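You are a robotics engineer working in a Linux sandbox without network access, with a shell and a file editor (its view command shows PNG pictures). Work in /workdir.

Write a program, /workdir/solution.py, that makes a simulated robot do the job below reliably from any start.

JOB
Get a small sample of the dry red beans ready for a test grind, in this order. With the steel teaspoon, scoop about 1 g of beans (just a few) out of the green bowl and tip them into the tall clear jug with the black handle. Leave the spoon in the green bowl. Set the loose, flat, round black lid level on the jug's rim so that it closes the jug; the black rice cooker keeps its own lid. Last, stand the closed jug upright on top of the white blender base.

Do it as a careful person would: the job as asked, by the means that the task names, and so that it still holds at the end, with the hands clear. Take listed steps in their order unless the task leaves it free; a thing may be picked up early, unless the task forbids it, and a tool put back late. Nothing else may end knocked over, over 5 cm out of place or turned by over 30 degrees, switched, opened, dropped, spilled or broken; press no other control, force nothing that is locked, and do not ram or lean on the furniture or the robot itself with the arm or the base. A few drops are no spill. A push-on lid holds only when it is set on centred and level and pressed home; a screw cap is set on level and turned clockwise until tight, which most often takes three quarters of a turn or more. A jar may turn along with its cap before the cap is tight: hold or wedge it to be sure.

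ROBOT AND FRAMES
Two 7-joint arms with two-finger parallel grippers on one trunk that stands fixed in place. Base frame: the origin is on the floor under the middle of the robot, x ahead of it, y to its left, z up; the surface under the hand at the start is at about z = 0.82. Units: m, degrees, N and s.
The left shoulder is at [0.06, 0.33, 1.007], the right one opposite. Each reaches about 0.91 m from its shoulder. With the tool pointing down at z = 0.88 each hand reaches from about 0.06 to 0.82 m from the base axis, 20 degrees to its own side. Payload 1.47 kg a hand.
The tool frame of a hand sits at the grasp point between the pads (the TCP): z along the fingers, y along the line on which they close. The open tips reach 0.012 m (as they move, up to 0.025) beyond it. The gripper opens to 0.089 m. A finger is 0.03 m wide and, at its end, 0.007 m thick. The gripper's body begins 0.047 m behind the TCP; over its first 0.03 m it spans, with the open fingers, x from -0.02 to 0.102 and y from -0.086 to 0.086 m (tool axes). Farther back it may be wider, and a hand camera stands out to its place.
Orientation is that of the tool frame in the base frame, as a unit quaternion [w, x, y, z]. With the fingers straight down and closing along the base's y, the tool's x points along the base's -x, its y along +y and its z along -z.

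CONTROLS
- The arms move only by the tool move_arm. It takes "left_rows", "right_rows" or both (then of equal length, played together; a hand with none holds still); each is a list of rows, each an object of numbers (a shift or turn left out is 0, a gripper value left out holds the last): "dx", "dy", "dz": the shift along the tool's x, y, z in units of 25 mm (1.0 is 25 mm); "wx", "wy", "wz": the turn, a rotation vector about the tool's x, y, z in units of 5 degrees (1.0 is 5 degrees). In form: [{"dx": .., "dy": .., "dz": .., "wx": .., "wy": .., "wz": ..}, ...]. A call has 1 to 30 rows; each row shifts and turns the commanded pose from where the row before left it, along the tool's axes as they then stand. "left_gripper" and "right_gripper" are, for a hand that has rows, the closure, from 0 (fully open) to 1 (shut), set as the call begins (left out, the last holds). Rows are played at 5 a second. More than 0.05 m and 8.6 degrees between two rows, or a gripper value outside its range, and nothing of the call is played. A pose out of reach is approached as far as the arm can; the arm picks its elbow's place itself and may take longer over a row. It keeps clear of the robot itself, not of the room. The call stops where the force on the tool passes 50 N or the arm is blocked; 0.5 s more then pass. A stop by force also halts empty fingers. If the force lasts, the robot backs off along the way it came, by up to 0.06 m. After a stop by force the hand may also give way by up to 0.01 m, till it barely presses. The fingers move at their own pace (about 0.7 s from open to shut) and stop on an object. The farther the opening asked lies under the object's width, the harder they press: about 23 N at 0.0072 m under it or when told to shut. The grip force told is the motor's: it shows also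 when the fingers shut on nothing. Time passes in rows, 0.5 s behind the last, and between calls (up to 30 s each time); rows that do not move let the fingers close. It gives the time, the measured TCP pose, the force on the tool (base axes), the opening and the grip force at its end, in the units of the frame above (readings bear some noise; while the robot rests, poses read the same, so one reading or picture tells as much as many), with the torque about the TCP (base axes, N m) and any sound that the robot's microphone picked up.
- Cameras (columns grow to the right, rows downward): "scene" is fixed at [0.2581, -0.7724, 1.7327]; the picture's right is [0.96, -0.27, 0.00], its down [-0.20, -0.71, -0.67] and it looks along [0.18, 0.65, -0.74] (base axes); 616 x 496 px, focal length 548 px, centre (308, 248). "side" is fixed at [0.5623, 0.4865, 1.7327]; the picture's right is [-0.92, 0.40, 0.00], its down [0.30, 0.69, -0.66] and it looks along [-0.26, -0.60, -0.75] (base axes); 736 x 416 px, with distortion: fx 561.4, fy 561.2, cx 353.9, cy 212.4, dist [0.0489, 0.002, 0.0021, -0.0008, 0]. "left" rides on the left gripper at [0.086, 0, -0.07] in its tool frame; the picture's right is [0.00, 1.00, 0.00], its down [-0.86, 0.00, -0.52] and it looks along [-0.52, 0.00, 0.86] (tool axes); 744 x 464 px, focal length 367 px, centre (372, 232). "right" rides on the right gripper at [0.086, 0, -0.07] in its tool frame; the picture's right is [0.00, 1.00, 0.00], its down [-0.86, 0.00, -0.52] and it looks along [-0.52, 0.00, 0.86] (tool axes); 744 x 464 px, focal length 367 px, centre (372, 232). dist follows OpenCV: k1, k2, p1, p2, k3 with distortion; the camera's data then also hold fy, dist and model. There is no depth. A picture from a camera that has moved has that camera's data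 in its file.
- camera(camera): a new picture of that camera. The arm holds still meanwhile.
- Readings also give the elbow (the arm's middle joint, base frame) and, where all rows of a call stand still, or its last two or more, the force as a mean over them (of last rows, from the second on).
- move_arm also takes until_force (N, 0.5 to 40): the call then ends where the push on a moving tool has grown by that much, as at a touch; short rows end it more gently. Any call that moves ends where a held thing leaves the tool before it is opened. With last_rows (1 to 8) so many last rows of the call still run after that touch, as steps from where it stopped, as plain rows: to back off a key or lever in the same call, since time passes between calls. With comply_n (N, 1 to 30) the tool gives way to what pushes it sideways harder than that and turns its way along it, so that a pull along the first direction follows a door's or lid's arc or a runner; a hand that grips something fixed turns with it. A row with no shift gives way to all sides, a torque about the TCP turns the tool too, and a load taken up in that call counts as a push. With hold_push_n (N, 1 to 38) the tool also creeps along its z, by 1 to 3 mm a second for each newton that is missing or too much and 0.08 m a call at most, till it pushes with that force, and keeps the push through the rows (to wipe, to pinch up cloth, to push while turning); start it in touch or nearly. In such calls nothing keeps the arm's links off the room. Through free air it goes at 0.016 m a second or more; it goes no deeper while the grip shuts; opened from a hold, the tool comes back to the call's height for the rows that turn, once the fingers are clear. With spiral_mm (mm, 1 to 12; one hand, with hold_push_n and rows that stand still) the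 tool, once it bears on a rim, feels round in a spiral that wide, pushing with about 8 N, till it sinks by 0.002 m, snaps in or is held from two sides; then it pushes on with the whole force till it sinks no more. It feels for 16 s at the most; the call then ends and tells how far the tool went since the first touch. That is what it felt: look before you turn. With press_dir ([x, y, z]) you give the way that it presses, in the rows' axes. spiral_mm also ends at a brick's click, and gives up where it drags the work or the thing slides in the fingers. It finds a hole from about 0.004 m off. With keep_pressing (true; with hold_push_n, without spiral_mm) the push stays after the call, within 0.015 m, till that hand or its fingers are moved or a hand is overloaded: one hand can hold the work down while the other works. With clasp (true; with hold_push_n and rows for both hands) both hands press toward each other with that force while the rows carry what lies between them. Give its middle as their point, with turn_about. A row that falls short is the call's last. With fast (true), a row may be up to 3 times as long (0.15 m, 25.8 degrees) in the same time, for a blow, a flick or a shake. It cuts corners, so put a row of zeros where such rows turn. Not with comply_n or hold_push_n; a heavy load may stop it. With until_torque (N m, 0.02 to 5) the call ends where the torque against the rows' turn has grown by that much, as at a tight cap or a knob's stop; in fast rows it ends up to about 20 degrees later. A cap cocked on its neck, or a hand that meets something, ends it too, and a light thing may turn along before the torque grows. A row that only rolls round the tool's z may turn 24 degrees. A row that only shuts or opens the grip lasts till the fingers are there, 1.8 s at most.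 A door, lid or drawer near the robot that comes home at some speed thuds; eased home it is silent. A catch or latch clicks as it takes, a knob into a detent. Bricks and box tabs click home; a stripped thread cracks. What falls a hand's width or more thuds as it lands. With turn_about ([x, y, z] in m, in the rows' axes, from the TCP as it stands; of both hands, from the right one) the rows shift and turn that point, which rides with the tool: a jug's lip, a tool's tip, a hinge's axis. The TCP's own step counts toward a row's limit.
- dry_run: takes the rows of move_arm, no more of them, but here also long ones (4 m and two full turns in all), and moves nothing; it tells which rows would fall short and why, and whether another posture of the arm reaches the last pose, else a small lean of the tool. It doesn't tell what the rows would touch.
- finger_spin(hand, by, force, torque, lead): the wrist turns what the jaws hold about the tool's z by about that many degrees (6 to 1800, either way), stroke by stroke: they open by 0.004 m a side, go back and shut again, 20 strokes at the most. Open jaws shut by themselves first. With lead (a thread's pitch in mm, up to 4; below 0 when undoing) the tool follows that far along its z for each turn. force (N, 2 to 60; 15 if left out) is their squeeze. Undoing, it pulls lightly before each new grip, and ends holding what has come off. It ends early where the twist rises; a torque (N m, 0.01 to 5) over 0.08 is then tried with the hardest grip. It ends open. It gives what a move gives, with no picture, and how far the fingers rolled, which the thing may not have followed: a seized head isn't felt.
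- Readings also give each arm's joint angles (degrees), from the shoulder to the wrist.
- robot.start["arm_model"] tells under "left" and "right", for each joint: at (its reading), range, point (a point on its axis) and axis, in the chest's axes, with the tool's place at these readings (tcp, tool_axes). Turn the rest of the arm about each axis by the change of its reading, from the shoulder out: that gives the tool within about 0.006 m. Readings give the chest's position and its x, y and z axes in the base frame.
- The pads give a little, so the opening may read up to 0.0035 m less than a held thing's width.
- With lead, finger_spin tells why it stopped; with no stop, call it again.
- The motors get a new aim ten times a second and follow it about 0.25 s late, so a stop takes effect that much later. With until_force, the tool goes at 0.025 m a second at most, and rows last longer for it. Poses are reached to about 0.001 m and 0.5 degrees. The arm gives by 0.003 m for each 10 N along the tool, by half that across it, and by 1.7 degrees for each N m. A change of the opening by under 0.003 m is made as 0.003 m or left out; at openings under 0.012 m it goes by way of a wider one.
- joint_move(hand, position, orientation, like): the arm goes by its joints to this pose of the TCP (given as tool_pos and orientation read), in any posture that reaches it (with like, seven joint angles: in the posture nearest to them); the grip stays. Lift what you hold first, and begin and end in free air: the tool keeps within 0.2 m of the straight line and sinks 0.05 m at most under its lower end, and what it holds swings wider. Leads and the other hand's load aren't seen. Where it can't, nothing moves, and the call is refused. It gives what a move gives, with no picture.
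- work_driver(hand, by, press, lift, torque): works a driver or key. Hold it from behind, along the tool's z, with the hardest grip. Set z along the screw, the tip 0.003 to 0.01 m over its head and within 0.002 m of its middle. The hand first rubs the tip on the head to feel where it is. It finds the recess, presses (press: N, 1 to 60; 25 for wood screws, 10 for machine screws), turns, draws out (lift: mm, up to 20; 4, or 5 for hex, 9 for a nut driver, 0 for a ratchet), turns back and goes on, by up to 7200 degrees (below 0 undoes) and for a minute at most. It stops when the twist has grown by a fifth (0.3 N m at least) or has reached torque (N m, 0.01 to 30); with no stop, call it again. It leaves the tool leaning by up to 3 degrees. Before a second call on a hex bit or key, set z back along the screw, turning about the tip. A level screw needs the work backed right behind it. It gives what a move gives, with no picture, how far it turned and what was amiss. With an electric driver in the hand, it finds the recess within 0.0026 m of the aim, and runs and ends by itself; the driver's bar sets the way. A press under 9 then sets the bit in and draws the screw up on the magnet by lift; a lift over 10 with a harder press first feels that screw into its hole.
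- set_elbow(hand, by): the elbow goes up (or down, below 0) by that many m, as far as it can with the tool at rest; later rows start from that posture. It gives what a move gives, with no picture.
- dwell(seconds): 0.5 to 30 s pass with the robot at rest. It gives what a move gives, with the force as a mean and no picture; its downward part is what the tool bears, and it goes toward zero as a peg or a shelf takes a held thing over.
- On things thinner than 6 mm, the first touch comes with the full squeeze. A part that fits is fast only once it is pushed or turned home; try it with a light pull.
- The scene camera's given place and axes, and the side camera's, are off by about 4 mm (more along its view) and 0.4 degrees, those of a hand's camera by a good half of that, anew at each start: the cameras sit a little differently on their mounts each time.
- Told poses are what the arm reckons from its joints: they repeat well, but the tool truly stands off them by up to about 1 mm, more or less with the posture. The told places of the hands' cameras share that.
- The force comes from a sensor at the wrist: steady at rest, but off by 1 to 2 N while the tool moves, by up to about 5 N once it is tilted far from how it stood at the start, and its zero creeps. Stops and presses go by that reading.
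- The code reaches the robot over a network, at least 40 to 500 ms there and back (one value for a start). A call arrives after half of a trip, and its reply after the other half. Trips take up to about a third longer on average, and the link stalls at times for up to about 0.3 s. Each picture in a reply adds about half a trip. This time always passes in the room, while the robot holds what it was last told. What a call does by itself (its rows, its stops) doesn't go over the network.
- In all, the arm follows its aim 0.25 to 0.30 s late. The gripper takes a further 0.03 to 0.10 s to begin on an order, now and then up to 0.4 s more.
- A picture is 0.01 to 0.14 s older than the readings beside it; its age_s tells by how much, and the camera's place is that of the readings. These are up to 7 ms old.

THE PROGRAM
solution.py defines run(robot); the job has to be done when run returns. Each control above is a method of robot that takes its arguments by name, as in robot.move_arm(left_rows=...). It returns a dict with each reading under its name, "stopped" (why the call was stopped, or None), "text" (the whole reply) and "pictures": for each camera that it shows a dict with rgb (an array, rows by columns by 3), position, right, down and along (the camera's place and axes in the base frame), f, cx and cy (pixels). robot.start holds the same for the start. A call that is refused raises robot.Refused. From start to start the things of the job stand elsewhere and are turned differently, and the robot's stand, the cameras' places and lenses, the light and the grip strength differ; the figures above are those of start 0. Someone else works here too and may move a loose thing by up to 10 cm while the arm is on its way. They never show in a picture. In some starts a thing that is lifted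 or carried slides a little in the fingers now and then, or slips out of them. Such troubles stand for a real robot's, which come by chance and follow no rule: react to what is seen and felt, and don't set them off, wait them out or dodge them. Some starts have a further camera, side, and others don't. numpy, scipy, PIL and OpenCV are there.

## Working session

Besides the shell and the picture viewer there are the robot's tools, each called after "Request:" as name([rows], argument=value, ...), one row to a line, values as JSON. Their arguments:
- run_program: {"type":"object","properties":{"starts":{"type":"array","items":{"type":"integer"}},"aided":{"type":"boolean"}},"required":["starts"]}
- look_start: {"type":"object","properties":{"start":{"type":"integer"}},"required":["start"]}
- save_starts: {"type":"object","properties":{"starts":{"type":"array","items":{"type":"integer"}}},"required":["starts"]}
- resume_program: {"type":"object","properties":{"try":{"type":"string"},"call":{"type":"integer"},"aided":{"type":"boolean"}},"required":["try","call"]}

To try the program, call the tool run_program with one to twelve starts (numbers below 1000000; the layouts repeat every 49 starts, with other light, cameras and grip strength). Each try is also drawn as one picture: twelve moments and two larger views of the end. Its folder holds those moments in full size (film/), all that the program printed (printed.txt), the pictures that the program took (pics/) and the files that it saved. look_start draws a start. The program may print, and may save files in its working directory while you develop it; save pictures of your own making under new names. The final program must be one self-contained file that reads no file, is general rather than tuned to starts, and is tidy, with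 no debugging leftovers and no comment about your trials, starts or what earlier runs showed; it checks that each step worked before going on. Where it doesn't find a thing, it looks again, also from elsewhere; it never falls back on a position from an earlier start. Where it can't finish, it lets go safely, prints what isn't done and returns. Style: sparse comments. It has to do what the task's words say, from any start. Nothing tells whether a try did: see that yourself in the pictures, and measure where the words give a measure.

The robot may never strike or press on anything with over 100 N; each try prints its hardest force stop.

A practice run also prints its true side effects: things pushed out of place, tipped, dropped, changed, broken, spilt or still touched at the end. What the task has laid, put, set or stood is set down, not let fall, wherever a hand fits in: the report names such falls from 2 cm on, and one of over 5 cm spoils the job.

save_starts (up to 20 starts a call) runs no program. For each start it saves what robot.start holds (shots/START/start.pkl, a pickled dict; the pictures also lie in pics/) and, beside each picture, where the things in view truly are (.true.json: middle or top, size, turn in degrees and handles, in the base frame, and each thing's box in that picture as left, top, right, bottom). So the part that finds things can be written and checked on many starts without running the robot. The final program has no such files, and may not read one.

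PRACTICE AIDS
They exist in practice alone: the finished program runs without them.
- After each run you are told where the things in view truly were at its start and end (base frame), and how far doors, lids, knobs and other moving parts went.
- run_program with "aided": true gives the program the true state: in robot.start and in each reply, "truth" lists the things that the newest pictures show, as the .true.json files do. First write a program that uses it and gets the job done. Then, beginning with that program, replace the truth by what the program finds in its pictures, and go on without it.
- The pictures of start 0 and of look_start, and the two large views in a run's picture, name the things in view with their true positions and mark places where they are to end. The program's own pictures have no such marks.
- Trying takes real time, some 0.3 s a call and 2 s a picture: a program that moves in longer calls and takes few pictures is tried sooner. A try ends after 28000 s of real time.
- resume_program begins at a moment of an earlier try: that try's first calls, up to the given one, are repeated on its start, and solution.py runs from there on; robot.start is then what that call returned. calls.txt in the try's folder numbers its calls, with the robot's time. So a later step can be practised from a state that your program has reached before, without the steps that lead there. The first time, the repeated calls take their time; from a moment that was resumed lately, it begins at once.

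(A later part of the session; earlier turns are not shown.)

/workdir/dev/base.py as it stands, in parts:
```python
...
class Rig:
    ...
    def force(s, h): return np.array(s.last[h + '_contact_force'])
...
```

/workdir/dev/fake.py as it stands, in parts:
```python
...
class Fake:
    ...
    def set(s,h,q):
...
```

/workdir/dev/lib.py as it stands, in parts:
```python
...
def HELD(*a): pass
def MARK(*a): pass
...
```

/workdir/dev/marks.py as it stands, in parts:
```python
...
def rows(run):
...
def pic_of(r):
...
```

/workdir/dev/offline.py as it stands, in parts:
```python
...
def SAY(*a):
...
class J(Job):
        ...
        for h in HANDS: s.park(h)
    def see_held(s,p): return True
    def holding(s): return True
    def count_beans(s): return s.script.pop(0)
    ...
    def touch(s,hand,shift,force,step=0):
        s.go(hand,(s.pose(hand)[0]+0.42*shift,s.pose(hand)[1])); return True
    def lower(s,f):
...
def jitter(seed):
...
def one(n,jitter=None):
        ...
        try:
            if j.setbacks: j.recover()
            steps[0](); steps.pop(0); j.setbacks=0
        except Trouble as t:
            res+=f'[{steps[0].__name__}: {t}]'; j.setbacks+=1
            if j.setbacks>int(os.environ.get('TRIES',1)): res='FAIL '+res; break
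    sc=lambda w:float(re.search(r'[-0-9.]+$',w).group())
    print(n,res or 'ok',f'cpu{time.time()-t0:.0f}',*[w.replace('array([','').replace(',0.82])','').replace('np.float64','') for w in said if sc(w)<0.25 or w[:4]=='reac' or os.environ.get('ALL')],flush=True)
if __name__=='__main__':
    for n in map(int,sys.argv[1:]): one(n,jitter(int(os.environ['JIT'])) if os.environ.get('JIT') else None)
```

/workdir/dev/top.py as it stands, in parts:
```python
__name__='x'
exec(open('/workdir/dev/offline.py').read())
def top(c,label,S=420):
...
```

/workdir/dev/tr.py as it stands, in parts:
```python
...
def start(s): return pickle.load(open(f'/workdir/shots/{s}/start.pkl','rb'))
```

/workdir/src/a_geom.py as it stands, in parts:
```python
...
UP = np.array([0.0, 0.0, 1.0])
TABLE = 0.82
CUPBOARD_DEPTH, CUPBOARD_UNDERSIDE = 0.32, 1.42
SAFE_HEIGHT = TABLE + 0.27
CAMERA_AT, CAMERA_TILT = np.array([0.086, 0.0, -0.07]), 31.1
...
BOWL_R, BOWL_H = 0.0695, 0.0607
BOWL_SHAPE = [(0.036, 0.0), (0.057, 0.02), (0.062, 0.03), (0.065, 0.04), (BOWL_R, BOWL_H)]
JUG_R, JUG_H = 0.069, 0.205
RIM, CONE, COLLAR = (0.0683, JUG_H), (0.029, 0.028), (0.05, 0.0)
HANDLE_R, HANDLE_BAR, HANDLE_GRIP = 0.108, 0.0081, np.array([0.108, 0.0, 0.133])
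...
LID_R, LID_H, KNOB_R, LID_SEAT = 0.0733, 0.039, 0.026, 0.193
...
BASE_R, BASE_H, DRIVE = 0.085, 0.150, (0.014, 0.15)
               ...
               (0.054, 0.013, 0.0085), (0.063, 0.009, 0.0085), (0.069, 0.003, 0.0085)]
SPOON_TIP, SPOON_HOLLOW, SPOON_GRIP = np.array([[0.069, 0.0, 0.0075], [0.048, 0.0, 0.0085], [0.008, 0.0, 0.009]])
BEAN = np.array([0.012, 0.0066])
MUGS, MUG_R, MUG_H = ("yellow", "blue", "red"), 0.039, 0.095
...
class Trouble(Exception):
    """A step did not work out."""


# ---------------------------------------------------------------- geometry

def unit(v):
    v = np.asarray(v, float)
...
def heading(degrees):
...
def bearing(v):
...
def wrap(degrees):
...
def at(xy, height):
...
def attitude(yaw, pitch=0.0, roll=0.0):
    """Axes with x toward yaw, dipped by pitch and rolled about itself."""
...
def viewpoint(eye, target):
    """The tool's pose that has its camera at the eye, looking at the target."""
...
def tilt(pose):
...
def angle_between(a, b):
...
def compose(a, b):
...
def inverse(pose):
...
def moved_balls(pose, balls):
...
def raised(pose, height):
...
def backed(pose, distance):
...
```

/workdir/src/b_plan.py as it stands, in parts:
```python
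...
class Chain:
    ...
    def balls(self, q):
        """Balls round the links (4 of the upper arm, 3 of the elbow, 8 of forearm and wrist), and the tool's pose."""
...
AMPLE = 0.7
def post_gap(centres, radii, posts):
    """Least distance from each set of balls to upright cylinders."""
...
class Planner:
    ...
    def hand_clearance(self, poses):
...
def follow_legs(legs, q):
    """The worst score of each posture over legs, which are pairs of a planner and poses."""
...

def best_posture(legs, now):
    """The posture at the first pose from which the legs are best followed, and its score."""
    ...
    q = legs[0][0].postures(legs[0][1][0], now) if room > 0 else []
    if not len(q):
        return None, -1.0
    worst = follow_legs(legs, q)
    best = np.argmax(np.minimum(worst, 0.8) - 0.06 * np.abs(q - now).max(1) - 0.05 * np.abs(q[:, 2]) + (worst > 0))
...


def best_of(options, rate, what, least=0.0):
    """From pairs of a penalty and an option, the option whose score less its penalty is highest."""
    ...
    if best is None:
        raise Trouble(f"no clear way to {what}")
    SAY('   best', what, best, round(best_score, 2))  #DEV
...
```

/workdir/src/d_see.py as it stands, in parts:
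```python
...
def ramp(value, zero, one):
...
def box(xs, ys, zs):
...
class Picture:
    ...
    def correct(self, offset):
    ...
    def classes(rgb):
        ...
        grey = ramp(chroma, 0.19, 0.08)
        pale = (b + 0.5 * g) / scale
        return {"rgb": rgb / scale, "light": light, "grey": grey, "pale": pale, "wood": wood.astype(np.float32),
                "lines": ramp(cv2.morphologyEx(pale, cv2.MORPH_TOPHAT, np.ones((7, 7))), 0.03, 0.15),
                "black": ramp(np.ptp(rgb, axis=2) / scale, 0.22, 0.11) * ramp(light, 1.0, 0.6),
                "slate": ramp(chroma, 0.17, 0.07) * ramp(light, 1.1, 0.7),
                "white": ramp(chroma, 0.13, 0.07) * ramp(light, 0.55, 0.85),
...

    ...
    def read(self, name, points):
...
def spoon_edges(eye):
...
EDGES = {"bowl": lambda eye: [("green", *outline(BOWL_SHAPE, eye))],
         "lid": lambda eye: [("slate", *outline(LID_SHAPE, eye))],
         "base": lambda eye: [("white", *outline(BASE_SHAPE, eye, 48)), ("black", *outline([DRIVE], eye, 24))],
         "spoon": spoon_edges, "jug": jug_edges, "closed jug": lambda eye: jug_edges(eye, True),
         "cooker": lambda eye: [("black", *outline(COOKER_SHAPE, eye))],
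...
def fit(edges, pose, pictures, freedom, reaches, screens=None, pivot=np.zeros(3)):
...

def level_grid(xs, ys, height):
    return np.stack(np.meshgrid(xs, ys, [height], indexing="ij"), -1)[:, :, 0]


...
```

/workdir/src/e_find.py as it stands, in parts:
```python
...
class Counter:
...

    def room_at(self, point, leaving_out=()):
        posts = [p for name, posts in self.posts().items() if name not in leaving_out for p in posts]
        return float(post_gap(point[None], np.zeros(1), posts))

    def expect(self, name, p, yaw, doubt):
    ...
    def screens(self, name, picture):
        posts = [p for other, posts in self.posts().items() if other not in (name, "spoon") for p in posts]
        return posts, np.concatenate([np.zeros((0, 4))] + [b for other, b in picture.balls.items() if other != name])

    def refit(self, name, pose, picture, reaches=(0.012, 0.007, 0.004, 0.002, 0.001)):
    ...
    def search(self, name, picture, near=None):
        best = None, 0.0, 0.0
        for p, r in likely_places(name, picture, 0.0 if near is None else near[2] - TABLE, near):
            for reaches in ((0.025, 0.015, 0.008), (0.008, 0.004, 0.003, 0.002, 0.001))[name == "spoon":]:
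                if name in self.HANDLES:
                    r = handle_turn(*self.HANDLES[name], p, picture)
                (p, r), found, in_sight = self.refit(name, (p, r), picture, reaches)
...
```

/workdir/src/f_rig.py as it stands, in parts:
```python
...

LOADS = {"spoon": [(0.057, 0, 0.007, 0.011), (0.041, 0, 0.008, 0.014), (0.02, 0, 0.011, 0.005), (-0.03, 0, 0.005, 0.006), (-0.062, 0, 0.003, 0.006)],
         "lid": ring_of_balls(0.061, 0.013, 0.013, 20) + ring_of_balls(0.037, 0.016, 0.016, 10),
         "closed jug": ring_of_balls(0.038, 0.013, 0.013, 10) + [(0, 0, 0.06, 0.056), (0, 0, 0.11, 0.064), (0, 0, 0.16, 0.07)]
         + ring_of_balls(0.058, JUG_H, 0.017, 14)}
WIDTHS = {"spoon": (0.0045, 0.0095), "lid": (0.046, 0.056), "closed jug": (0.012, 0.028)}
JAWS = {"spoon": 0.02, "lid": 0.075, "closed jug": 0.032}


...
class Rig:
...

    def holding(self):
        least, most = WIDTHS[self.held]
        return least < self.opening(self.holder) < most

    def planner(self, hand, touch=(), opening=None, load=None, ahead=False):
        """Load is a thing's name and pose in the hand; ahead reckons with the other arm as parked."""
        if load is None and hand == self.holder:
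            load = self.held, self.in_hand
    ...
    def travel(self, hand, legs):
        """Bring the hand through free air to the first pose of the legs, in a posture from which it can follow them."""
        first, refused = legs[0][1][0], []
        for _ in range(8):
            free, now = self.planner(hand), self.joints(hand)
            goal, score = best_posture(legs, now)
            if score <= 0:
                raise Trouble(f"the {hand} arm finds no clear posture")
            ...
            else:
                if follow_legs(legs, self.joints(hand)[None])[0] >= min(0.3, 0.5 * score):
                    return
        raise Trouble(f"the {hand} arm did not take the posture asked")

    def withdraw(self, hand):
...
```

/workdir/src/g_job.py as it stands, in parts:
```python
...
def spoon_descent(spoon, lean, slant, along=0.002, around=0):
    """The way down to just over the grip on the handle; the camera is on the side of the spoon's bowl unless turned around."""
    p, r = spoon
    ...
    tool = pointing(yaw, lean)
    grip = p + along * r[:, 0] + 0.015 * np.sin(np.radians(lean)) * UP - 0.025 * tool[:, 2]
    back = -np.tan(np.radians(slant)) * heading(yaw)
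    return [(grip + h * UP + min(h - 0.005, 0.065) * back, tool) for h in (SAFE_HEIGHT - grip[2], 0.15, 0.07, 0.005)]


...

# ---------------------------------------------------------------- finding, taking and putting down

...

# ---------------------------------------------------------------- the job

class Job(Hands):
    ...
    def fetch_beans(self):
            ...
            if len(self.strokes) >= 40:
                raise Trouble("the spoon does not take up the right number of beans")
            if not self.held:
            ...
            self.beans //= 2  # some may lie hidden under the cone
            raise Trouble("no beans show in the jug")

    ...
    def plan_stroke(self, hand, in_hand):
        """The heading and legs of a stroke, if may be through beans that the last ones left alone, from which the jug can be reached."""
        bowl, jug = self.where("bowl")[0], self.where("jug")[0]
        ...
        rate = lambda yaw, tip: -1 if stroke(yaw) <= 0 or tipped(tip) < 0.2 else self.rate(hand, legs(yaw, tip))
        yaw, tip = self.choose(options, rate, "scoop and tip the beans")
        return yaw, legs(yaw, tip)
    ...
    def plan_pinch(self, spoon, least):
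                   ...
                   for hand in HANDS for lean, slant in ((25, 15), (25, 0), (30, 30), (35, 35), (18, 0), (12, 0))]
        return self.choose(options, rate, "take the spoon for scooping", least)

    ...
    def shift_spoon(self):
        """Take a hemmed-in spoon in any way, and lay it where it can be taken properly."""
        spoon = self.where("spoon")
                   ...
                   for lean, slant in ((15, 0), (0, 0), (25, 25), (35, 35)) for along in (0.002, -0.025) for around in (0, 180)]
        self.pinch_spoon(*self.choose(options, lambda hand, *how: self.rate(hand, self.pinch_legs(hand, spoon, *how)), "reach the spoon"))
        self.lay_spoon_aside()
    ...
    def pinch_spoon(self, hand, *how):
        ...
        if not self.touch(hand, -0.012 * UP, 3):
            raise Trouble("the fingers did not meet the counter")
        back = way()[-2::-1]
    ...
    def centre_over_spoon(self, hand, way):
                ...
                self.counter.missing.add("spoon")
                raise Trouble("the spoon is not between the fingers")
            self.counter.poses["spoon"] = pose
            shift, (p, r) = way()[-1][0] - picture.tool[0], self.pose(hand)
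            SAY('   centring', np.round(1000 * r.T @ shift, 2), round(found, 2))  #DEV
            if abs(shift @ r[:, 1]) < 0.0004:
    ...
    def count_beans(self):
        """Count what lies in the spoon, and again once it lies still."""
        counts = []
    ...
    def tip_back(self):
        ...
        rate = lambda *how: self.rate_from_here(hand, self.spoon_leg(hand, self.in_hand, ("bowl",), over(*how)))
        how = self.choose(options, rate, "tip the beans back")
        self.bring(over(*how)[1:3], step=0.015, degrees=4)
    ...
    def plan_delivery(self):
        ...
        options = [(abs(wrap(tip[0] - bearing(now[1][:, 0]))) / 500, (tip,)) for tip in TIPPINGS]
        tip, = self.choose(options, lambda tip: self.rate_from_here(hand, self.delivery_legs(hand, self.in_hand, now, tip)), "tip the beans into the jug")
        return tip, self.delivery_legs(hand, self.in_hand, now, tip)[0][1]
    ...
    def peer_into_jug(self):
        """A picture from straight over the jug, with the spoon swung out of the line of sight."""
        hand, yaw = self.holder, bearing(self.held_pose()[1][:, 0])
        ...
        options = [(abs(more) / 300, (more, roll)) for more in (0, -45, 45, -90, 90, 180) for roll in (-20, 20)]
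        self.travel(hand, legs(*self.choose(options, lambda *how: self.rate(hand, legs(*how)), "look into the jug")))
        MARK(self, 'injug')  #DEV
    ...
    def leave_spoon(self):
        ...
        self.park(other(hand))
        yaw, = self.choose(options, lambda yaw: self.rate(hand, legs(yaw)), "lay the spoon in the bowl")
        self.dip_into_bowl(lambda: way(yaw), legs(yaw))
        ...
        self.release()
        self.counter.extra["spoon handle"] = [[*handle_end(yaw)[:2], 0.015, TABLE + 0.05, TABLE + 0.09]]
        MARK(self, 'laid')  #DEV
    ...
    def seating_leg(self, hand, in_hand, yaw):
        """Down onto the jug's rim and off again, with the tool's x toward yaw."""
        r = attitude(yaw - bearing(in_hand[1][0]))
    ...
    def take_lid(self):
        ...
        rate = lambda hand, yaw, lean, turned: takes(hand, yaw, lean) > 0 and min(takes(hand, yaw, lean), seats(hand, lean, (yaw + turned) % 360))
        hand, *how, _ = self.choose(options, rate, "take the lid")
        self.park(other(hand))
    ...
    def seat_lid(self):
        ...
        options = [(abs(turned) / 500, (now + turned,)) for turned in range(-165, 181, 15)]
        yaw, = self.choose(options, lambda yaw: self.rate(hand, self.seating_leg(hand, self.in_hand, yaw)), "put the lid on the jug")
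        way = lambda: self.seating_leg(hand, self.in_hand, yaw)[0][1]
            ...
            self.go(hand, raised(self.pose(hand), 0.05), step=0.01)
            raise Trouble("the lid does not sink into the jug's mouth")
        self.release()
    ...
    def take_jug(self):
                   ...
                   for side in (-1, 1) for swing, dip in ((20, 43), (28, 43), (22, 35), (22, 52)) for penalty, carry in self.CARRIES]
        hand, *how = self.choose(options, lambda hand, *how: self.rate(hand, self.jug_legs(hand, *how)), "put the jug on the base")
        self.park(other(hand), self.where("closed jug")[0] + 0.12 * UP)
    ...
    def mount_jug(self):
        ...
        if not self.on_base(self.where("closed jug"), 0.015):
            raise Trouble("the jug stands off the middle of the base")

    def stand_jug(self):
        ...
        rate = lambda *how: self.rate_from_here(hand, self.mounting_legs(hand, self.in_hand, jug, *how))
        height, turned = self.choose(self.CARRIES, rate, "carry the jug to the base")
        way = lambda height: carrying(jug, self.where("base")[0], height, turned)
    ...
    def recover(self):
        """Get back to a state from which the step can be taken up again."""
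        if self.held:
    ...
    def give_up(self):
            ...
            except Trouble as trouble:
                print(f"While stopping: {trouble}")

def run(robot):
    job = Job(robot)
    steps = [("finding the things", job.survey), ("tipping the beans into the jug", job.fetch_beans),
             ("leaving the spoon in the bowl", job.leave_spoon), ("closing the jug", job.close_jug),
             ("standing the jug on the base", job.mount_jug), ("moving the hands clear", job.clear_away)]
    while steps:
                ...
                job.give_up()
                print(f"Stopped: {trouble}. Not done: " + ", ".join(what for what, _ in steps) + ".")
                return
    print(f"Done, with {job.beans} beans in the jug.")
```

```bash
cd /workdir && cat > tmp/t16.py <<'E'
exec(open('/workdir/dev/marks.py').read())
PINCH, STEM = np.array([-0.01, 0, 0.0074]), unit([1, 0, 0.145])
def slipped(slide, nod, roll):
    r = Rotation.from_rotvec(np.outer(nod, [0, 1, 0]), degrees=True) * Rotation.from_rotvec(np.outer(roll, STEM), degrees=True)
    return PINCH - r.apply(PINCH - np.outer(slide, STEM)), r.as_matrix()
def track(pic, pinched):
    _, points, normals = spoon_edges(pinched[1].T @ (pic.eye - pinched[0]))[0]
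    use = points[:, 0] > 0.026
    points, normals = points[use], normals[use]
    best, steps = np.array([-0.009, 8.0, 0.0]), np.array([0.002, 4.0, 8.0])
    for counts, gap in (((7, 6, 3), 0.001), ((2, 2, 2), 0.0006), ((2, 2, 2), 0.0004), ((2,2,2),0.0003)):
        tries = best + steps * box(*[range(-n, n + 1) for n in counts])
        p, r = slipped(*tries.T)
        look = lambda name, shift: pic.read(name, pinched[0] + (p[:, None] + (points + shift * normals) @ r.transpose(0, 2, 1)) @ pinched[1].T)
        edge = (look('grey', -gap) - look('grey', gap)).clip(0) + W * ramp(np.abs(look('rgb', -gap) - look('rgb', gap)).sum(2), 0.05, 0.5)
        score = np.nansum(edge, 1) / (np.isfinite(edge).sum(1) + 4)
        best, steps = tries[score.argmax()], steps / 2
    p, r = slipped(*best[:, None])
    return compose(pinched, (p[0], r[0])), best, score.max()
W=float(os.environ.get('W',0.5))
def square(ih):
    x = unit(ih[1][:, 0] * [1, 0, 1]); y = np.array([0, np.sign(ih[1][1, 1]), 0]); r = np.c_[x, y, np.cross(x, y)]
    return (ih[0] + ih[1] @ PINCH) * [1, 0, 1] - r @ PINCH, r
for run in sys.argv[1:]:
  R=[r for r in rows(run) if r['held']=='spoon' and r['cam']==r['holder']]; out=[]; last=None; ih=None
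  for r in R:
    pic,_=pic_of(r)
    if ih is None or r['n']-last>25:
        w=compose(pic.tool,r['in_hand']); ih=square(compose(inverse(pic.tool),(w[0],attitude(bearing(w[1][:,0]))))); out.append('\n NEW')
    last=r['n']
    pose,b,f=track(pic,compose(pic.tool,ih))
    t=r['truth'].get('teaspoon')
    c=pose[1].T@(pose[0]+pose[1]@[0,0,0.007]-t['centre'])
    big=abs(c[0])>0.002 or abs(c[2])>0.002 or abs(tilt(pose)-t['tilt'])>4
    out.append(f"{r['n']}{'s' if tilt(pose)>30 else 'L'}:{f*100:.0f}[{b[0]*1000:.0f},{b[1]:.0f},{b[2]:.0f}]{c[0]*1000:.0f},{c[2]*1000:.0f},{tilt(pose)-t['tilt']:.0f}°" if big else f'{f*100:.0f}')
  print(run,*out)
E
export OMP_NUM_THREADS=1; time python3 tmp/t16.py 017_start{0,3,4,5,6,7,8,9}
```

```text
017_start0 
 NEW 106 54 66 88 90 90 90 45 45 45 70L:32[-3,-15,2]-3,2,13° 72L:32[-3,-15,2]-3,2,13° 66 87 92 89 88 90 94L:38[-4,-12,-10]-4,1,13° 96L:37[-4,-13,-8]-4,2,13° 97L:38[-4,-13,-8]-4,2,12° 52 51 53 62 85 79 77 78 128L:39[-4,-10,-13]-4,1,11° 130L:39[-7,-8,-9]-7,-0,8° 131L:39[-7,-8,-9]-7,0,8° 138L:37[-5,-5,-18]-5,-1,12° 140L:38[-4,-5,-18]-4,-1,12° 77 51 61 82
017_start3 
 NEW 108 86s:93[0,0,22]2,0,-0° 89s:97[0,0,23]2,-0,-1° 98
017_start4 
 NEW 24s:29[-20,27,-21]-18,-7,32° 43 
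 NEW 79L:21[-16,22,-6]-16,-6,21° 81L:19[-20,20,-10]-20,-7,18° 
 NEW 95 116s:46[3,12,8]4,-1,11° 119s:56[4,13,7]5,-1,12° 79 98 95 86 52 52 52 53 52 76 85 86 100 99 167s:39[-8,25,16]4,0,19° 170s:53[-7,22,7]5,1,14° 75 97 98 90 80 97 85 91 90 85 90 85 86 222s:97[-19,8,-1]0,-1,4° 224s:97[-19,8,-1]0,-1,4° 87 91 234L:93[-17,14,0]2,-0,0° 96 96 245L:96[-19,10,0]-0,-0,4° 87 92 87 86 86 86 83 81 90 98 82 83 54 52 58 302L:59[-22,35,-2]2,1,-2° 304L:59[-22,35,-2]2,1,-2° 56 310L:57[-22,36,-2]3,2,-3° 312L:58[-22,36,-2]2,1,-2° 313L:57[-22,36,-2]2,1,-2° 78 77 324s:76[-22,38,-2]3,2,3° 69 69 59 59 340L:31[-23,36,26]2,1,24° 344s:24[-4,-16,-23]19,-9,54° 346s:24[-5,-16,-22]19,-9,54° 347s:24[-5,-16,-22]19,-9,54°
017_start5 
 NEW 74 55 66 78 72 70 68 47L:38[6,22,7]7,-2,-1° 49L:42[-6,4,-26]-5,-1,16° 50L:37[6,22,8]7,-2,0° 57L:40[-6,-5,-5]-4,1,9° 59L:37[-10,15,-24]-9,-3,12° 61L:37[-10,15,-24]-8,-3,12° 63L:38[-10,15,-24]-8,-3,12° 65L:37[-10,15,-24]-9,-3,12° 69L:43[-5,-10,-5]-4,1,15° 71s:42[-0,-20,8]1,4,26° 72s:43[-1,-20,8]1,4,26° 79L:38[-4,-9,-3]-3,1,13° 81L:39[-3,-8,-6]-2,1,13° 80 85 83 69 70 85 60 60 60 58 58 70 82 82 83
017_start6 
 NEW 100 64 75 80 75 75 72 52 51 51 60 61 70 76 85 93 93 86 52 52 52 59 59 95 86 90 98 98 91 90 84 104 106 69 78 88 99 99 88 62 62 62 57 56 75 90 90 86
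017_start7 
 NEW 83 27s:77[-1,6,-1]-1,-2,-2° 30s:91[-1,7,-1]-0,-2,-3° 33s:90[-1,6,-1]-1,-3,-3° 101 101 45s:88[-1,6,-1]-1,-2,-2° 48s:86[-1,6,-2]-0,-2,-2° 51s:92[-1,6,-2]-1,-2,-3° 57L:95[-4,4,-2]-0,-3,5° 59L:94[-4,4,-2]-0,-3,5° 62s:81[-3,4,-2]-1,-4,-6° 65s:78[-3,4,-2]-1,-3,-7° 68s:88[-4,4,-1]-1,-3,-7° 74L:75[-4,4,-1]-1,-4,6° 76L:74[-4,4,-1]-1,-4,6° 78L:79[-4,6,0]-0,-4,6° 83L:45[-2,25,19]3,-5,14° 85L:45[-2,23,20]2,-4,14° 86L:44[-2,23,20]2,-4,14° 93L:45[-4,7,-1]-1,-4,4° 95L:45[-4,7,-1]-1,-4,4° 98s:92[-4,6,-1]-2,-4,-6° 101s:98[-4,7,-1]-1,-4,-6° 104s:103[-4,6,-1]-1,-4,-6° 110L:89[-4,3,-1]-1,-3,6° 112L:89[-4,3,-1]-1,-3,6° 114L:87[-4,2,-2]-2,-4,7° 119L:44[-4,4,-1]-1,-4,5° 121L:43[-4,4,-1]-1,-4,5° 123L:43[-4,4,-1]-1,-4,5° 124L:43[-4,4,-1]-1,-4,5° 131L:41[-5,7,-1]-1,-4,4° 133L:41[-5,8,0]-1,-4,4° 135s:29[-1,24,16]4,-6,14° 138s:38[-4,8,-1]-0,-5,-4° 141s:70[-4,5,-1]-0,-4,-7° 147L:76[-5,4,0]-1,-5,7° 149L:76[-5,4,0]-1,-5,7° 151L:81[-5,4,-1]-1,-4,7° 156L:42[2,28,-10]7,-5,5° 158L:42[2,28,-10]7,-5,5° 159L:42[2,28,-10]7,-5,5° 166L:44[-5,6,-1]-1,-4,7° 168L:44[-5,6,-1]-1,-4,7° 170L:56[-5,9,-1]-0,-4,4° 173s:39[-4,8,0]-0,-4,-6° 176s:36[-4,9,0]-1,-5,-5° 179s:72[-4,6,-1]-1,-4,-8°
017_start8 
 NEW 89 50 61 86 86 85 88 46 47 46 46 47 43 61s:52[5,24,9]11,0,20° 70 89 87 74L:87[-12,2,1]1,-1,5° 78L:45[-15,10,-1]2,-0,-0° 45 81L:44[-15,10,-1]2,-1,0° 44 44 57 77 78 104L:51[-21,39,4]-1,-2,-6° 106L:51[-21,39,4]-1,-2,-6° 108L:44[-25,36,2]-5,-2,-9° 112L:23[-15,34,-12]6,-1,-3° 114L:23[-15,34,-11]6,-2,-4° 115L:23[-15,32,-11]5,-2,-4° 122L:51[-22,38,2]-2,-2,-7° 124L:50[-22,38,2]-2,-2,-7° 126s:55[-22,37,1]-3,-2,-9° 129s:43[-24,36,2]-5,-3,-10° 132s:33[-6,7,15]12,-5,-35° 138L:41[-19,28,1]1,-3,3° 140L:41[-18,28,0]2,-3,2° 142L:43[-19,28,1]1,-3,3° 144L:44[-21,22,0]-1,-4,7° 71 154s:58[-24,36,0]1,-2,-4° 157s:69[-22,36,0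]2,-2,-5° 163L:36[-22,33,0]2,-3,-2° 165L:36[-23,32,0]2,-3,-2° 167L:34[-24,30,21]1,-4,19° 174s:80[-22,34,1]2,-3,-3° 177s:64[-22,34,0]2,-2,-3° 180s:60[-21,34,2]3,-2,-2° 186L:33[-22,34,-2]2,-2,-3° 188L:32[-22,34,-2]2,-2,-3° 190L:28[-24,32,-1]1,-3,-4° 55 62 203L:28[-7,-17,14]13,-12,-48° 209L:58[-22,37,-1]3,-2,-4° 211L:58[-24,36,2]1,-2,-3° 214s:78[-22,38,1]2,-1,-2° 218s:71[-22,39,0]2,-1,-2° 221s:58[-22,39,-1]2,-1,-2° 54 230L:73[-25,35,2]0,-2,-4° 72 57 70 64 55 251s:22[-24,-12,-12]-3,-13,36° 253L:19[-19,22,-26]7,-4,16° 255L:15[1,32,8]27,-0,0° 259s:25[-5,11,-23]21,-6,16° 261s:23[-6,10,-28]20,-6,20° 262s:21[-7,6,-31]18,-7,25° 269s:23[-11,-10,-21]11,-12,33° 271s:22[-10,-8,-29]12,-10,33° 273L:37[-17,32,8]10,-2,-15° 276L:20[7,-2,-21]29,-8,-42° 279s:24[-24,32,28]3,-4,-11° 282L:25[7,-10,-11]29,-10,-55°
017_start9 
 NEW 106 75 86 91 88 88 81 44s:42[6,23,-30]7,-2,20° 46s:42[6,23,-30]7,-2,20° 47s:42[6,23,-30]7,-2,20° 47 48 69 77 88 95 95 87 54 54 53 56 55 
 NEW 103 
 NEW 106
real	0m30.614s
user	0m30.177s
sys	0m0.424s
```

```bash
cd /workdir && cp -r src tmp/src_v2 && python3 - <<'E'
import re
def sub(path, old, new, count=1):
    s = open(path).read()
    assert s.count(old) >= 1, (path, old)
    assert count != 1 or s.count(old) == 1, (path, old, s.count(old))
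    open(path, 'w').write(s.replace(old, new))
A, B, D, E, F = ('src/' + n for n in ('a_geom.py', 'b_plan.py', 'd_see.py', 'e_find.py', 'f_rig.py'))
sub(A, 'SPOON_TIP, SPOON_HOLLOW, SPOON_GRIP = np.array([[0.069, 0.0, 0.0075], [0.048, 0.0, 0.0085], [0.008, 0.0, 0.009]])',
 'SPOON_TIP, SPOON_HOLLOW, SPOON_PINCH = np.array([[0.069, 0.0, 0.0075], [0.048, 0.0, 0.0085], [-0.01, 0.0, 0.0074]])\nSPOON_STEM = np.array([0.99, 0.0, 0.143])')
sub(A, '''    """A step did not work out."""
''', '''    """A step did not work out."""


class Blocked(Trouble):
    """As things stand, a step has no clear way."""
''')
sub(B, '''def best_posture(legs, now):''', '''def best_posture(legs, now, spoilt=()):''')
sub(B, '''    if not len(q):
        return None, -1.0
    worst = follow_legs(legs, q)''', '''    q = np.array([one for one in q if all(np.abs(one - old).max() > 0.15 for old in spoilt)])
    if not len(q):
        return None, -1.0
    worst = follow_legs(legs, q)''')
sub(B, 'raise Trouble(f"no clear way to {what}")', 'raise Blocked(f"no clear way to {what}")')
sub(D, '''        pale = (b + 0.5 * g) / scale
''', '''        pale = (b + 0.5 * g) / scale
        slate = ramp(chroma, 0.17, 0.07) * ramp(light, 1.1, 0.7)
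        glints = grey * cv2.morphologyEx(slate, cv2.MORPH_CLOSE, np.ones((13, 13)))
''')
sub(D, '"slate": ramp(chroma, 0.17, 0.07) * ramp(light, 1.1, 0.7),', '"slate": np.maximum(slate, glints),')
sub(D, '''def level_grid(xs, ys, height):''', '''def slipped(slips):
    """The spoon against how it was pinched, for rows of slide along its handle, nod and roll."""
    slide, nod, roll = slips.T
    r = Rotation.from_rotvec(np.outer(nod, [0, 1, 0]), degrees=True) * Rotation.from_rotvec(np.outer(roll, SPOON_STEM), degrees=True)
    return SPOON_PINCH - r.apply(SPOON_PINCH - np.outer(slide, SPOON_STEM)), r.as_matrix()


def spoon_slip(picture, pinched):
    """The slide, nod and roll that lay the spoon's bowl on its outline in a picture; None if that is not clear."""
    (_, points, normals), = spoon_edges(pinched[1].T @ (picture.eye - pinched[0]))
    points, normals = points[points[:, 0] > 0.026], normals[points[:, 0] > 0.026]
    best, steps = np.array([-0.009, 8.0, 0.0]), np.array([0.002, 4.0, 8.0])
    for counts, gap in (((7, 6, 3), 0.001), ((2, 2, 2), 0.0006), ((2, 2, 2), 0.0004), ((2, 2, 2), 0.0003)):
        tries = best + steps * box(*[range(-n, n + 1) for n in counts])
        p, r = slipped(tries)
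        inner, outer = (pinched[0] + (p[:, None] + (points + k * normals) @ r.transpose(0, 2, 1)) @ pinched[1].T for k in (-gap, gap))
        jump = lambda name: picture.read(name, inner) - picture.read(name, outer)
        edge = jump("grey").clip(0) + 0.5 * ramp(np.abs(jump("rgb")).sum(2), 0.05, 0.5)
        score = np.nansum(edge, 1) / (np.isfinite(edge).sum(1) + 4)
        best, steps = tries[score.argmax()], steps / 2
    SAY('   slip', (best * [1000, 1, 1]).round(1).tolist(), round(score.max(), 2))  #DEV
    return best if score.max() > 0.65 else None


def level_grid(xs, ys, height):''')
sub(E, '''        for p, r in likely_places(name, picture, 0.0 if near is None else near[2] - TABLE, near):
''', '''        for p, r in likely_places(name, picture, 0.0 if near is None else near[2] - TABLE, near):
            if p[0] < self.wall - 0.68 or (name == "spoon" and p[1] < -0.45):
                continue
''')
sub(E, '''    def room_at(self, point, leaving_out=()):
        posts = [p for name, posts in self.posts().items() if name not in leaving_out for p in posts]
        return float(post_gap(point[None], np.zeros(1), posts))
''', '''    def posts_but(self, *names):
        return [p for name, posts in self.posts().items() if name not in names for p in posts]

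    def room_at(self, point, *leaving_out):
        return float(post_gap(point[None], np.zeros(1), self.posts_but(*leaving_out)))
''')
sub(E, '''        posts = [p for other, posts in self.posts().items() if other not in (name, "spoon") for p in posts]
        return posts, np.concatenate([np.zeros((0, 4))] + [b for other, b in picture.balls.items() if other != name])
''', '''        return self.posts_but(name, "spoon"), np.concatenate([np.zeros((0, 4))] + [b for other, b in picture.balls.items() if other != name])
''')
sub(F, '''LOADS = {"spoon": [(0.057, 0, 0.007, 0.011), (0.041, 0, 0.008, 0.014), (0.02, 0, 0.011, 0.005), (-0.03, 0, 0.005, 0.006), (-0.062, 0, 0.003, 0.006)],
         "lid": ring_of_balls(0.061, 0.013, 0.013, 20) + ring_of_balls(0.037, 0.016, 0.016, 10),
         "closed jug": ring_of_balls(0.038, 0.013, 0.013, 10) + [(0, 0, 0.06, 0.056), (0, 0, 0.11, 0.064), (0, 0, 0.16, 0.07)]
         + ring_of_balls(0.058, JUG_H, 0.017, 14)}
WIDTHS = {"spoon": (0.0045, 0.0095), "lid": (0.046, 0.056), "closed jug": (0.012, 0.028)}
JAWS = {"spoon": 0.02, "lid": 0.075, "closed jug": 0.032}
''', '''JUG_BALLS = ring_of_balls(0.038, 0.013, 0.013, 10) + [(0, 0, 0.06, 0.056), (0, 0, 0.11, 0.064), (0, 0, 0.16, 0.07)]
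LOADS = {"spoon": [(0.057, 0, 0.007, 0.011), (0.041, 0, 0.008, 0.014), (0.02, 0, 0.011, 0.005), (-0.03, 0, 0.005, 0.006), (-0.062, 0, 0.003, 0.006)],
         "lid": ring_of_balls(0.061, 0.013, 0.013, 20) + ring_of_balls(0.037, 0.016, 0.016, 10),
         **dict.fromkeys(JUGS, JUG_BALLS + ring_of_balls(0.058, JUG_H, 0.017, 14))}
WIDTHS = {"spoon": (0.0045, 0.0105), "lid": (0.046, 0.056), **dict.fromkeys(JUGS, (0.012, 0.028))}
JAWS = {"spoon": 0.02, "lid": 0.075, **dict.fromkeys(JUGS, 0.032)}
''')
sub(A, 'JUG_R, JUG_H = 0.069, 0.205', 'JUGS, JUG_R, JUG_H = ("jug", "closed jug"), 0.069, 0.205')
sub(F, '''    def holding(self):
        least, most = WIDTHS[self.held]
        return least < self.opening(self.holder) < most
''', '''    def holding(self):
        return self.opening(self.holder) > 0.0015

    def holding_well(self):
        least, most = WIDTHS[self.held]
        return least < self.opening(self.holder) < most
''')
sub(F, '''        first, refused = legs[0][1][0], []
''', '''        first, refused, spoilt = legs[0][1][0], [], []
''')
sub(F, 'goal, score = best_posture(legs, now)\n', 'goal, score = best_posture(legs, now, spoilt)\n')
sub(F, '''                if follow_legs(legs, self.joints(hand)[None])[0] >= min(0.3, 0.5 * score):
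                    return
''', '''                if follow_legs(legs, self.joints(hand)[None])[0] >= min(0.3, 0.5 * score):
                    return
                spoilt.append(goal)
''')
s = open('src/g_job.py').read()
i, j = s.index('# ---------------------------------------------------------------- finding, taking'), s.index('# ---------------------------------------------------------------- the job')
open('src/g_ways.py', 'w').write(s[:i]); open('src/h_hands.py', 'w').write(s[i:j]); open('src/i_job.py', 'w').write(s[j:])
import os; os.remove('src/g_job.py')
G = 'src/g_ways.py'
sub(G, '''    """The way down to just over the grip on the handle;''', '''    """The way down to the grip on the handle;''')
sub(G, '''0.015 * np.sin(np.radians(lean)) * UP - 0.025''', '''0.015 * abs(np.sin(np.radians(lean))) * UP - 0.025''')
sub(G, '''    return [(grip + h * UP + min(h - 0.005, 0.065) * back, tool) for h in (SAFE_HEIGHT - grip[2], 0.15, 0.07, 0.005)]
''', '''    return [(grip + h * UP + np.clip(h - 0.014, 0, 0.066) * back, tool) for h in (SAFE_HEIGHT - grip[2], 0.15, 0.08, 0.014, 0.0)]


def squared(in_hand):
    """The spoon as the pads leave it: midway between them and in line with them."""
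    x, y = unit(in_hand[1][:, 0] * [1, 0, 1]), np.array([0, np.sign(in_hand[1][1, 1]), 0])
    r = np.c_[x, y, np.cross(x, y)]
    return (in_hand[0] + in_hand[1] @ SPOON_PINCH) * [1, 0, 1] - r @ SPOON_PINCH, r
''')
E
cat > src/h_hands.py <<'E'
# ---------------------------------------------------------------- finding, taking and putting down

class Hands(Rig):
    """What all steps of the job share."""

    def __init__(self, robot):
        super().__init__(robot)
        self.setbacks, self.tried, self.views = 0, [], []
        self.pinched, self.slip = None, np.zeros(3)
        self.first_pictures = [self.picture(hand, robot.start["pictures"][hand]) for hand in HANDS]
        self.counter.measure_wall(self.first_pictures)

    def where(self, name):
        return self.counter.poses[name]

    def progress(self):
        self.setbacks, self.tried = 0, []

    def choose(self, options, rate, what, least=0.0):
        """The best option; one that keeps ending in setbacks gives way to the next."""
        option = best_of([(penalty + 0.15 * self.tried.count((what, option)), option) for penalty, option in options], rate, what, least)
        if self.setbacks:
            self.tried.append((what, option))
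        return option

    def rate(self, hand, legs):
        return best_posture(legs, self.joints(hand))[1]

    def rate_from_here(self, hand, legs):
        room = min(planner.hand_clearance(poses) for planner, poses in legs) / 0.015
        return room if room <= 0 else min(room, follow_legs(legs, self.joints(hand)[None])[0])

    def survey(self):
        for hand in HANDS:
            self.park(hand)
        pictures = [self.picture(hand) for hand in HANDS]
        for hand, *both in zip(HANDS, self.first_pictures, pictures):
            offsets, found = zip(*map(camera_offset, both))
            self.offsets[hand] = np.average(offsets, 0, np.array(found) ** 4 + 1e-9) * (max(found) > 0.5)
            for picture in both:
                picture.correct(self.offsets[hand])
        for name in ("bowl", "jug", "lid", "base", "cooker", *MUGS, "spoon"):
            self.counter.discover(name, self.first_pictures + pictures)
        self.counter.missing |= {"bowl", "jug", "lid", "base", "spoon"} - self.counter.poses.keys()
        for picture in pictures:
            self.counter.update(picture)
        self.find_missing()

    def look_at(self, target):
        """A closer look with a free hand, from a side not tried lately."""
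        eye = lambda yaw, away: at(target + away * heading(yaw), 0.47)
        legs = lambda hand, *side: [(self.planner(hand, ahead=not self.held), [viewpoint(eye(*side), target)])]
        stale = lambda spot: sum(max(0.0, 0.5 - 2 * np.linalg.norm(spot - old)) for old in self.views[-5:])
        options = [(stale(eye(yaw, away)) + abs(away - 0.2) + 0.3 * np.linalg.norm(eye(yaw, away) - self.pose(hand)[0]), (hand, yaw, away))
                   for hand in HANDS if hand != self.holder for yaw in YAWS for away in (0.1, 0.2, 0.32)]
        hand, *side = self.choose(options, lambda hand, *side: self.rate(hand, legs(hand, *side)), "look closer", 0.4)
        self.views.append(eye(*side))
        if not self.held:
            self.park(other(hand))
        self.withdraw(hand)
        self.travel(hand, legs(hand, *side))
        picture = self.picture(hand)
        self.counter.update(picture)
        return picture

    def find_missing(self):
        """Look from one place after another until all is found again."""
        counter = self.counter
        around = [at((counter.wall - back, y), 0) for back, y in ((0.45, 0.15), (0.45, -0.15), (0.25, 0.0), (0.35, 0.35), (0.35, -0.35))]
        for attempt in range(10):
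            if not counter.missing:
                return
            name = min(counter.missing)
            if attempt < 2:
                picture = self.picture(HANDS[attempt])
                counter.update(picture)
            else:
                picture = self.look_at(self.where(name)[0] if name in counter.poses and attempt < 5 else around[attempt % 5])
            for name in sorted(counter.missing):
                counter.discover(name, [picture])
        if counter.missing:
            raise Trouble("cannot find the " + " and the ".join(sorted(counter.missing)))

    def check_way(self, hand, poses, touch, name=None, was=None):
        """Look, and make sure that the way is clear and that the thing aimed at is still about where it was."""
        picture = self.look(hand)
        if self.counter.missing:
            raise Trouble(f"the {min(self.counter.missing)} is not where it was")
        if name:
            p, r = self.where(name)
            if np.linalg.norm(p - was[0]) > 0.02 or (name in ("spoon", *JUGS) and angle_between(r, was[1]) > 10):
                raise Trouble(f"the {name} has moved")
        if self.planner(hand, touch).hand_clearance([self.pose(hand)] + poses()) < -0.003:
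            raise Trouble("something stands in the way")
        return picture

    def confirm(self, name):
        if name not in self.counter.sighted:
            self.counter.missing.add(name)
            raise Trouble(f"the {name} does not show")

    def close_in(self, hand, name, way, touch):
        """Follow a way toward a thing stage by stage, aiming anew after each look."""
        was = self.where(name)
        for stage in range(1, len(way())):
            if stage < 3:
                self.counter.sighted.clear()
            self.check_way(hand, lambda: way()[stage:], touch, name, was)
            if stage == len(way()) - 1:
                self.confirm(name)
            self.creep(hand, way()[stage])

    def lifting(self, name, height):
        """The way of a thing off where it stands, first edging away from neighbours that may overhang it."""
        p, r = pose = self.where(name)
        shifts = np.concatenate([reach * heading(np.arange(0, 360, 30)) for reach in (0, 0.02, 0.04)])
        column = np.concatenate([moved_balls(raised(pose, h), LOADS[name]) for h in np.arange(0.02, 0.22, 0.04)])
        gaps = post_gap(column[:, :3] + shifts[:, None], column[:, 3], self.counter.posts_but(name))
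        p = p + shifts[np.argmax(np.minimum(gaps, 0.012) - 0.1 * np.linalg.norm(shifts, axis=1))]
        return [pose, raised(pose, 0.015), (p + 0.02 * UP, r), (p + height * UP, r)]

    def take_hold(self, hand, name):
        """Shut the fingers on a thing; returns the picture of it in the hand."""
        self.grip(hand, 0)
        picture = self.picture(hand)
        self.holder, self.held, self.in_hand = hand, name, compose(inverse(picture.tool), self.counter.forget(name))
        if not self.holding_well():
            self.lose_hold()
            raise Trouble(f"the fingers missed the {name}")
        return picture

    def check_hold(self):
        if not self.holding_well():
            raise Trouble(f"the {self.held} is not in the fingers as it should be")

    def let_go(self):
        hand, name, pose = self.holder, self.held, self.held_pose()
        self.holder = self.held = self.pinched = None
        self.keep_level = False
        self.grip(hand, JAWS[name] + 0.004 * (name != "lid"))
        return pose

    def lose_hold(self):
        name, (p, r) = self.held, self.let_go()
        on_base = name in JUGS and np.linalg.norm((p - self.where("base")[0])[:2]) < 0.05
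        self.counter.expect(name, at(p, BASE_H * on_base), bearing(r[:, 0]), 0.1)
        self.counter.missing.add(name)

    def bring(self, poses, **options):
        self.go(self.holder, *gripping(self.in_hand, poses), **options)

    def see_held(self, picture=None):
        """Measure how the thing sits in the fingers; returns whether that could be seen."""
        if not self.holding():
            raise Trouble(f"the {self.held} has slipped out")
        pictures = [picture or self.picture(self.holder)]
        tool = pictures[0].tool
        if self.held == "spoon":
            slip = spoon_slip(pictures[0], compose(tool, self.pinched)) if self.pinched else None
            if slip is not None:
                self.slip, self.in_hand = slip, compose(self.pinched, [part[0] for part in slipped(slip[None])])
                HELD(self, compose(tool, self.in_hand), 1, 1)  #DEV
            return slip is not None
        if self.held == "lid":
            settings = (0.004, 0.002, 0.004, 0.03, 0.05, 0), (0.012, 0.008, 0.004, 0.002, 0.001), None, LID_H * UP
        else:
            pictures.append(self.picture(other(self.holder)))  # only the other hand can see the jug sag
            settings = ((0.002, 0.002, 0.005, 0.08, 0.1, 0.1), (0.02, 0.012, 0.007, 0.004, 0.002, 0.001),
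                        functools.partial(self.counter.screens, self.held), HANDLE_GRIP)
        pose, found, in_sight = fit(EDGES[self.held], compose(tool, self.in_hand), pictures, *settings)
        HELD(self, pose, found, in_sight)  #DEV
        if found > 0.45:
            self.in_hand = compose(inverse(tool), pose)
        return found > 0.45

    def lower(self, force):
        """Lower what is held, giving way sideways, until what is under it pushes back with that force."""
        hand = self.holder
        free = self.feel(hand)
        self.touch(hand, -0.04 * UP, 2)
        for _ in range(25):
            push = self.feel(hand) - free
            if not self.holding():
                raise Trouble(f"the {self.held} has slipped out")
            if push[2] > force:
                return
            p, r = self.pose(hand)
            self.go(hand, (p + np.r_[np.clip(0.0003 * push[:2], -0.002, 0.002), -0.001], r))
        raise Trouble(f"the {self.held} met nothing to stand on")

    def release(self):
        """Open the fingers, give way to the thing if it leans on one, and back out; returns its pose."""
        hand, name = self.holder, self.held
        pose = self.let_go()
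        for _ in range(6 if name in JUGS else 0):
            p, r = self.pose(hand)
            push = r[:, 1] @ self.feel(hand) - self.empty_force[1]
            SAY('   push', round(push, 1))  #DEV
            if abs(push) < 1.2:
                break
            self.go(hand, (p + 0.003 * np.sign(push) * r[:, 1], r))
        self.go(hand, backed(self.pose(hand), 0.08 if name in JUGS else 0.05), step=0.01)
        return pose

    def set_down(self, place, yaw):
        """From over a place, stand what is held on it and let go."""
        hand, name = self.holder, self.held
        for height in (0.03, 0.015):
            self.see_held()
            self.creep(hand, *gripping(self.in_hand, [(place + height * UP, attitude(yaw))]))
        self.lower(12 if name in JUGS else 1.5)
        p, r = self.release()
        self.counter.expect(name, np.r_[p[:2], place[2]], bearing(r[:, 0]), 0.02)
        self.counter.sighted.clear()
        self.look(hand)

    def carrying_legs(self, hand, load, start, place, height, turned):
        """With a load carried level from a pose to a place at a height, set down there and left."""
        (name, in_hand), jaws = load, JAWS[load[0]]
        over = gripping(in_hand, carrying(start, place, height, turned))
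        seat = raised(over[-1], place[2] - TABLE - height)
        under = ("table", "base") if place[2] > TABLE else ("table",)
        return [(self.planner(hand, (name, "table"), jaws, load, True), over), (self.planner(hand, (name, *under), jaws, load, True), [over[-1], seat]),
                (self.planner(hand, (name, "table"), jaws, (), True), [seat, backed(seat, 0.08)])]

    def put_aside(self, drawback=lambda pose: 0.0, suits=lambda pose: AMPLE):
        """Set what is held down on a free part of the counter that suits."""
        hand, name, now, counter = self.holder, self.held, self.held_pose(), self.counter
        yaw, size = bearing(now[1][:, 0]), 0.05 if name == "spoon" else 0.08
        spots = [now[0][:2]] + [(counter.wall - back, y) for back in (0.56, 0.5, 0.44, 0.38) for y in np.arange(-0.3, 0.35, 0.05)]
        heights = (max(now[0][2] - TABLE, 0.04), 0.12, 0.25) if self.keep_level else (0.2,)
        laid = lambda x, y, turned: (at((x, y), 0), attitude(yaw + turned))
        options = [(0.3 * np.linalg.norm(now[0][:2] - (x, y)) + 3 * max(size + 0.07 - room, 0) + abs(turned) / 2000 + height / 2
                    + drawback(laid(x, y, turned)), (x, y, turned, height)) for x, y in spots if x > counter.wall - 0.58
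                   if (room := counter.room_at(at((x, y), 0.02))) > size for turned in range(-135, 181, 45) for height in heights]

        def legs(x, y, turned, height):
            return self.carrying_legs(hand, (name, self.in_hand), now, at((x, y), 0), height, turned)[not self.keep_level:]

        def rate(*how):
            score = (self.rate_from_here if self.keep_level else self.rate)(hand, legs(*how))
            return score if score <= 0 else min(score, suits(laid(*how[:3])))

        how = self.choose(options, rate, f"put the {name} down")
        place = laid(*how[:3])[0]
        self.park(other(hand), place + 0.15 * UP)
        if self.keep_level:
            self.go(hand, *legs(*how)[0][1][1:], step=0.015, degrees=3)
        else:
            self.travel(hand, legs(*how))
        self.check_way(hand, lambda: legs(*how)[-2][1], ("table",))
        self.set_down(place, yaw + how[2])
        self.withdraw(hand)
        self.look(hand)
        self.confirm(name)


E
cat > src/i_job.py <<'E'
# ---------------------------------------------------------------- the job

class Job(Hands):

    WANTED = 4  # beans of about 0.27 g

    def __init__(self, robot):
        super().__init__(robot)
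        self.beans = 0
        self.strokes = []

    # ------------------------------------------------------------ beans

    def fetch_beans(self):
        while self.beans < self.WANTED - (len(self.strokes) >= 12 and not self.keep_level):
            if len(self.strokes) >= 40:
                raise Trouble("the spoon does not take up the right number of beans")
            if not self.keep_level:
                self.have_spoon()
                self.take_stroke()
            count = self.count_beans() if tilt(self.held_pose()) < 35 else np.inf
            if count > self.WANTED - self.beans + (len(self.strokes) >= 20):
                self.tip_back()
            elif count:
                self.deliver(count)
            else:
                self.keep_level = False
                self.withdraw(self.holder)
            self.progress()
        if self.held and not beans_show_in_jug(self.peer_into_jug(), self.where("jug")[0]):
            self.beans //= 2  # some may lie hidden under the cone
            raise Trouble("no beans show in the jug")

    def spoon_leg(self, hand, in_hand, touch, poses):
        return [(self.planner(hand, touch, 0.007, ("spoon", in_hand), True), gripping(in_hand, poses))]

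    def stroke_leg(self, hand, in_hand, yaw):
        bowl = self.where("bowl")[0]
        return self.spoon_leg(hand, in_hand, ("bowl", "table"), into_bowl(bowl, yaw) + scoop(bowl, yaw))

    def delivery_legs(self, hand, in_hand, start, tip):
        way = tipping(self.where("jug")[0], JUG_H, *tip)
        lifted = raised(start, max(way[0][0][2] - start[0][2], 0.001))
        return self.spoon_leg(hand, in_hand, (), [start, lifted, way[0]]) + self.spoon_leg(hand, in_hand, ("jug",), way)

    def plan_stroke(self, hand, in_hand):
        """The heading and legs of a stroke, if may be through beans that the last ones left alone, from which the jug can be reached."""
        bowl, jug = self.where("bowl")[0], self.where("jug")[0]
        now = bearing((self.pose(hand)[1] @ in_hand[1])[:, 0]) if self.strokes else 0.0
        worn = lambda yaw: sum(0.3 * 0.6 ** k for k, old in enumerate(self.strokes[::-1]) if yaw == old)
        stroke = functools.cache(lambda yaw: self.rate(hand, self.stroke_leg(hand, in_hand, yaw)))
        tipped = functools.cache(lambda tip: self.rate(hand, self.spoon_leg(hand, in_hand, ("jug",), tipping(jug, JUG_H, *tip))))
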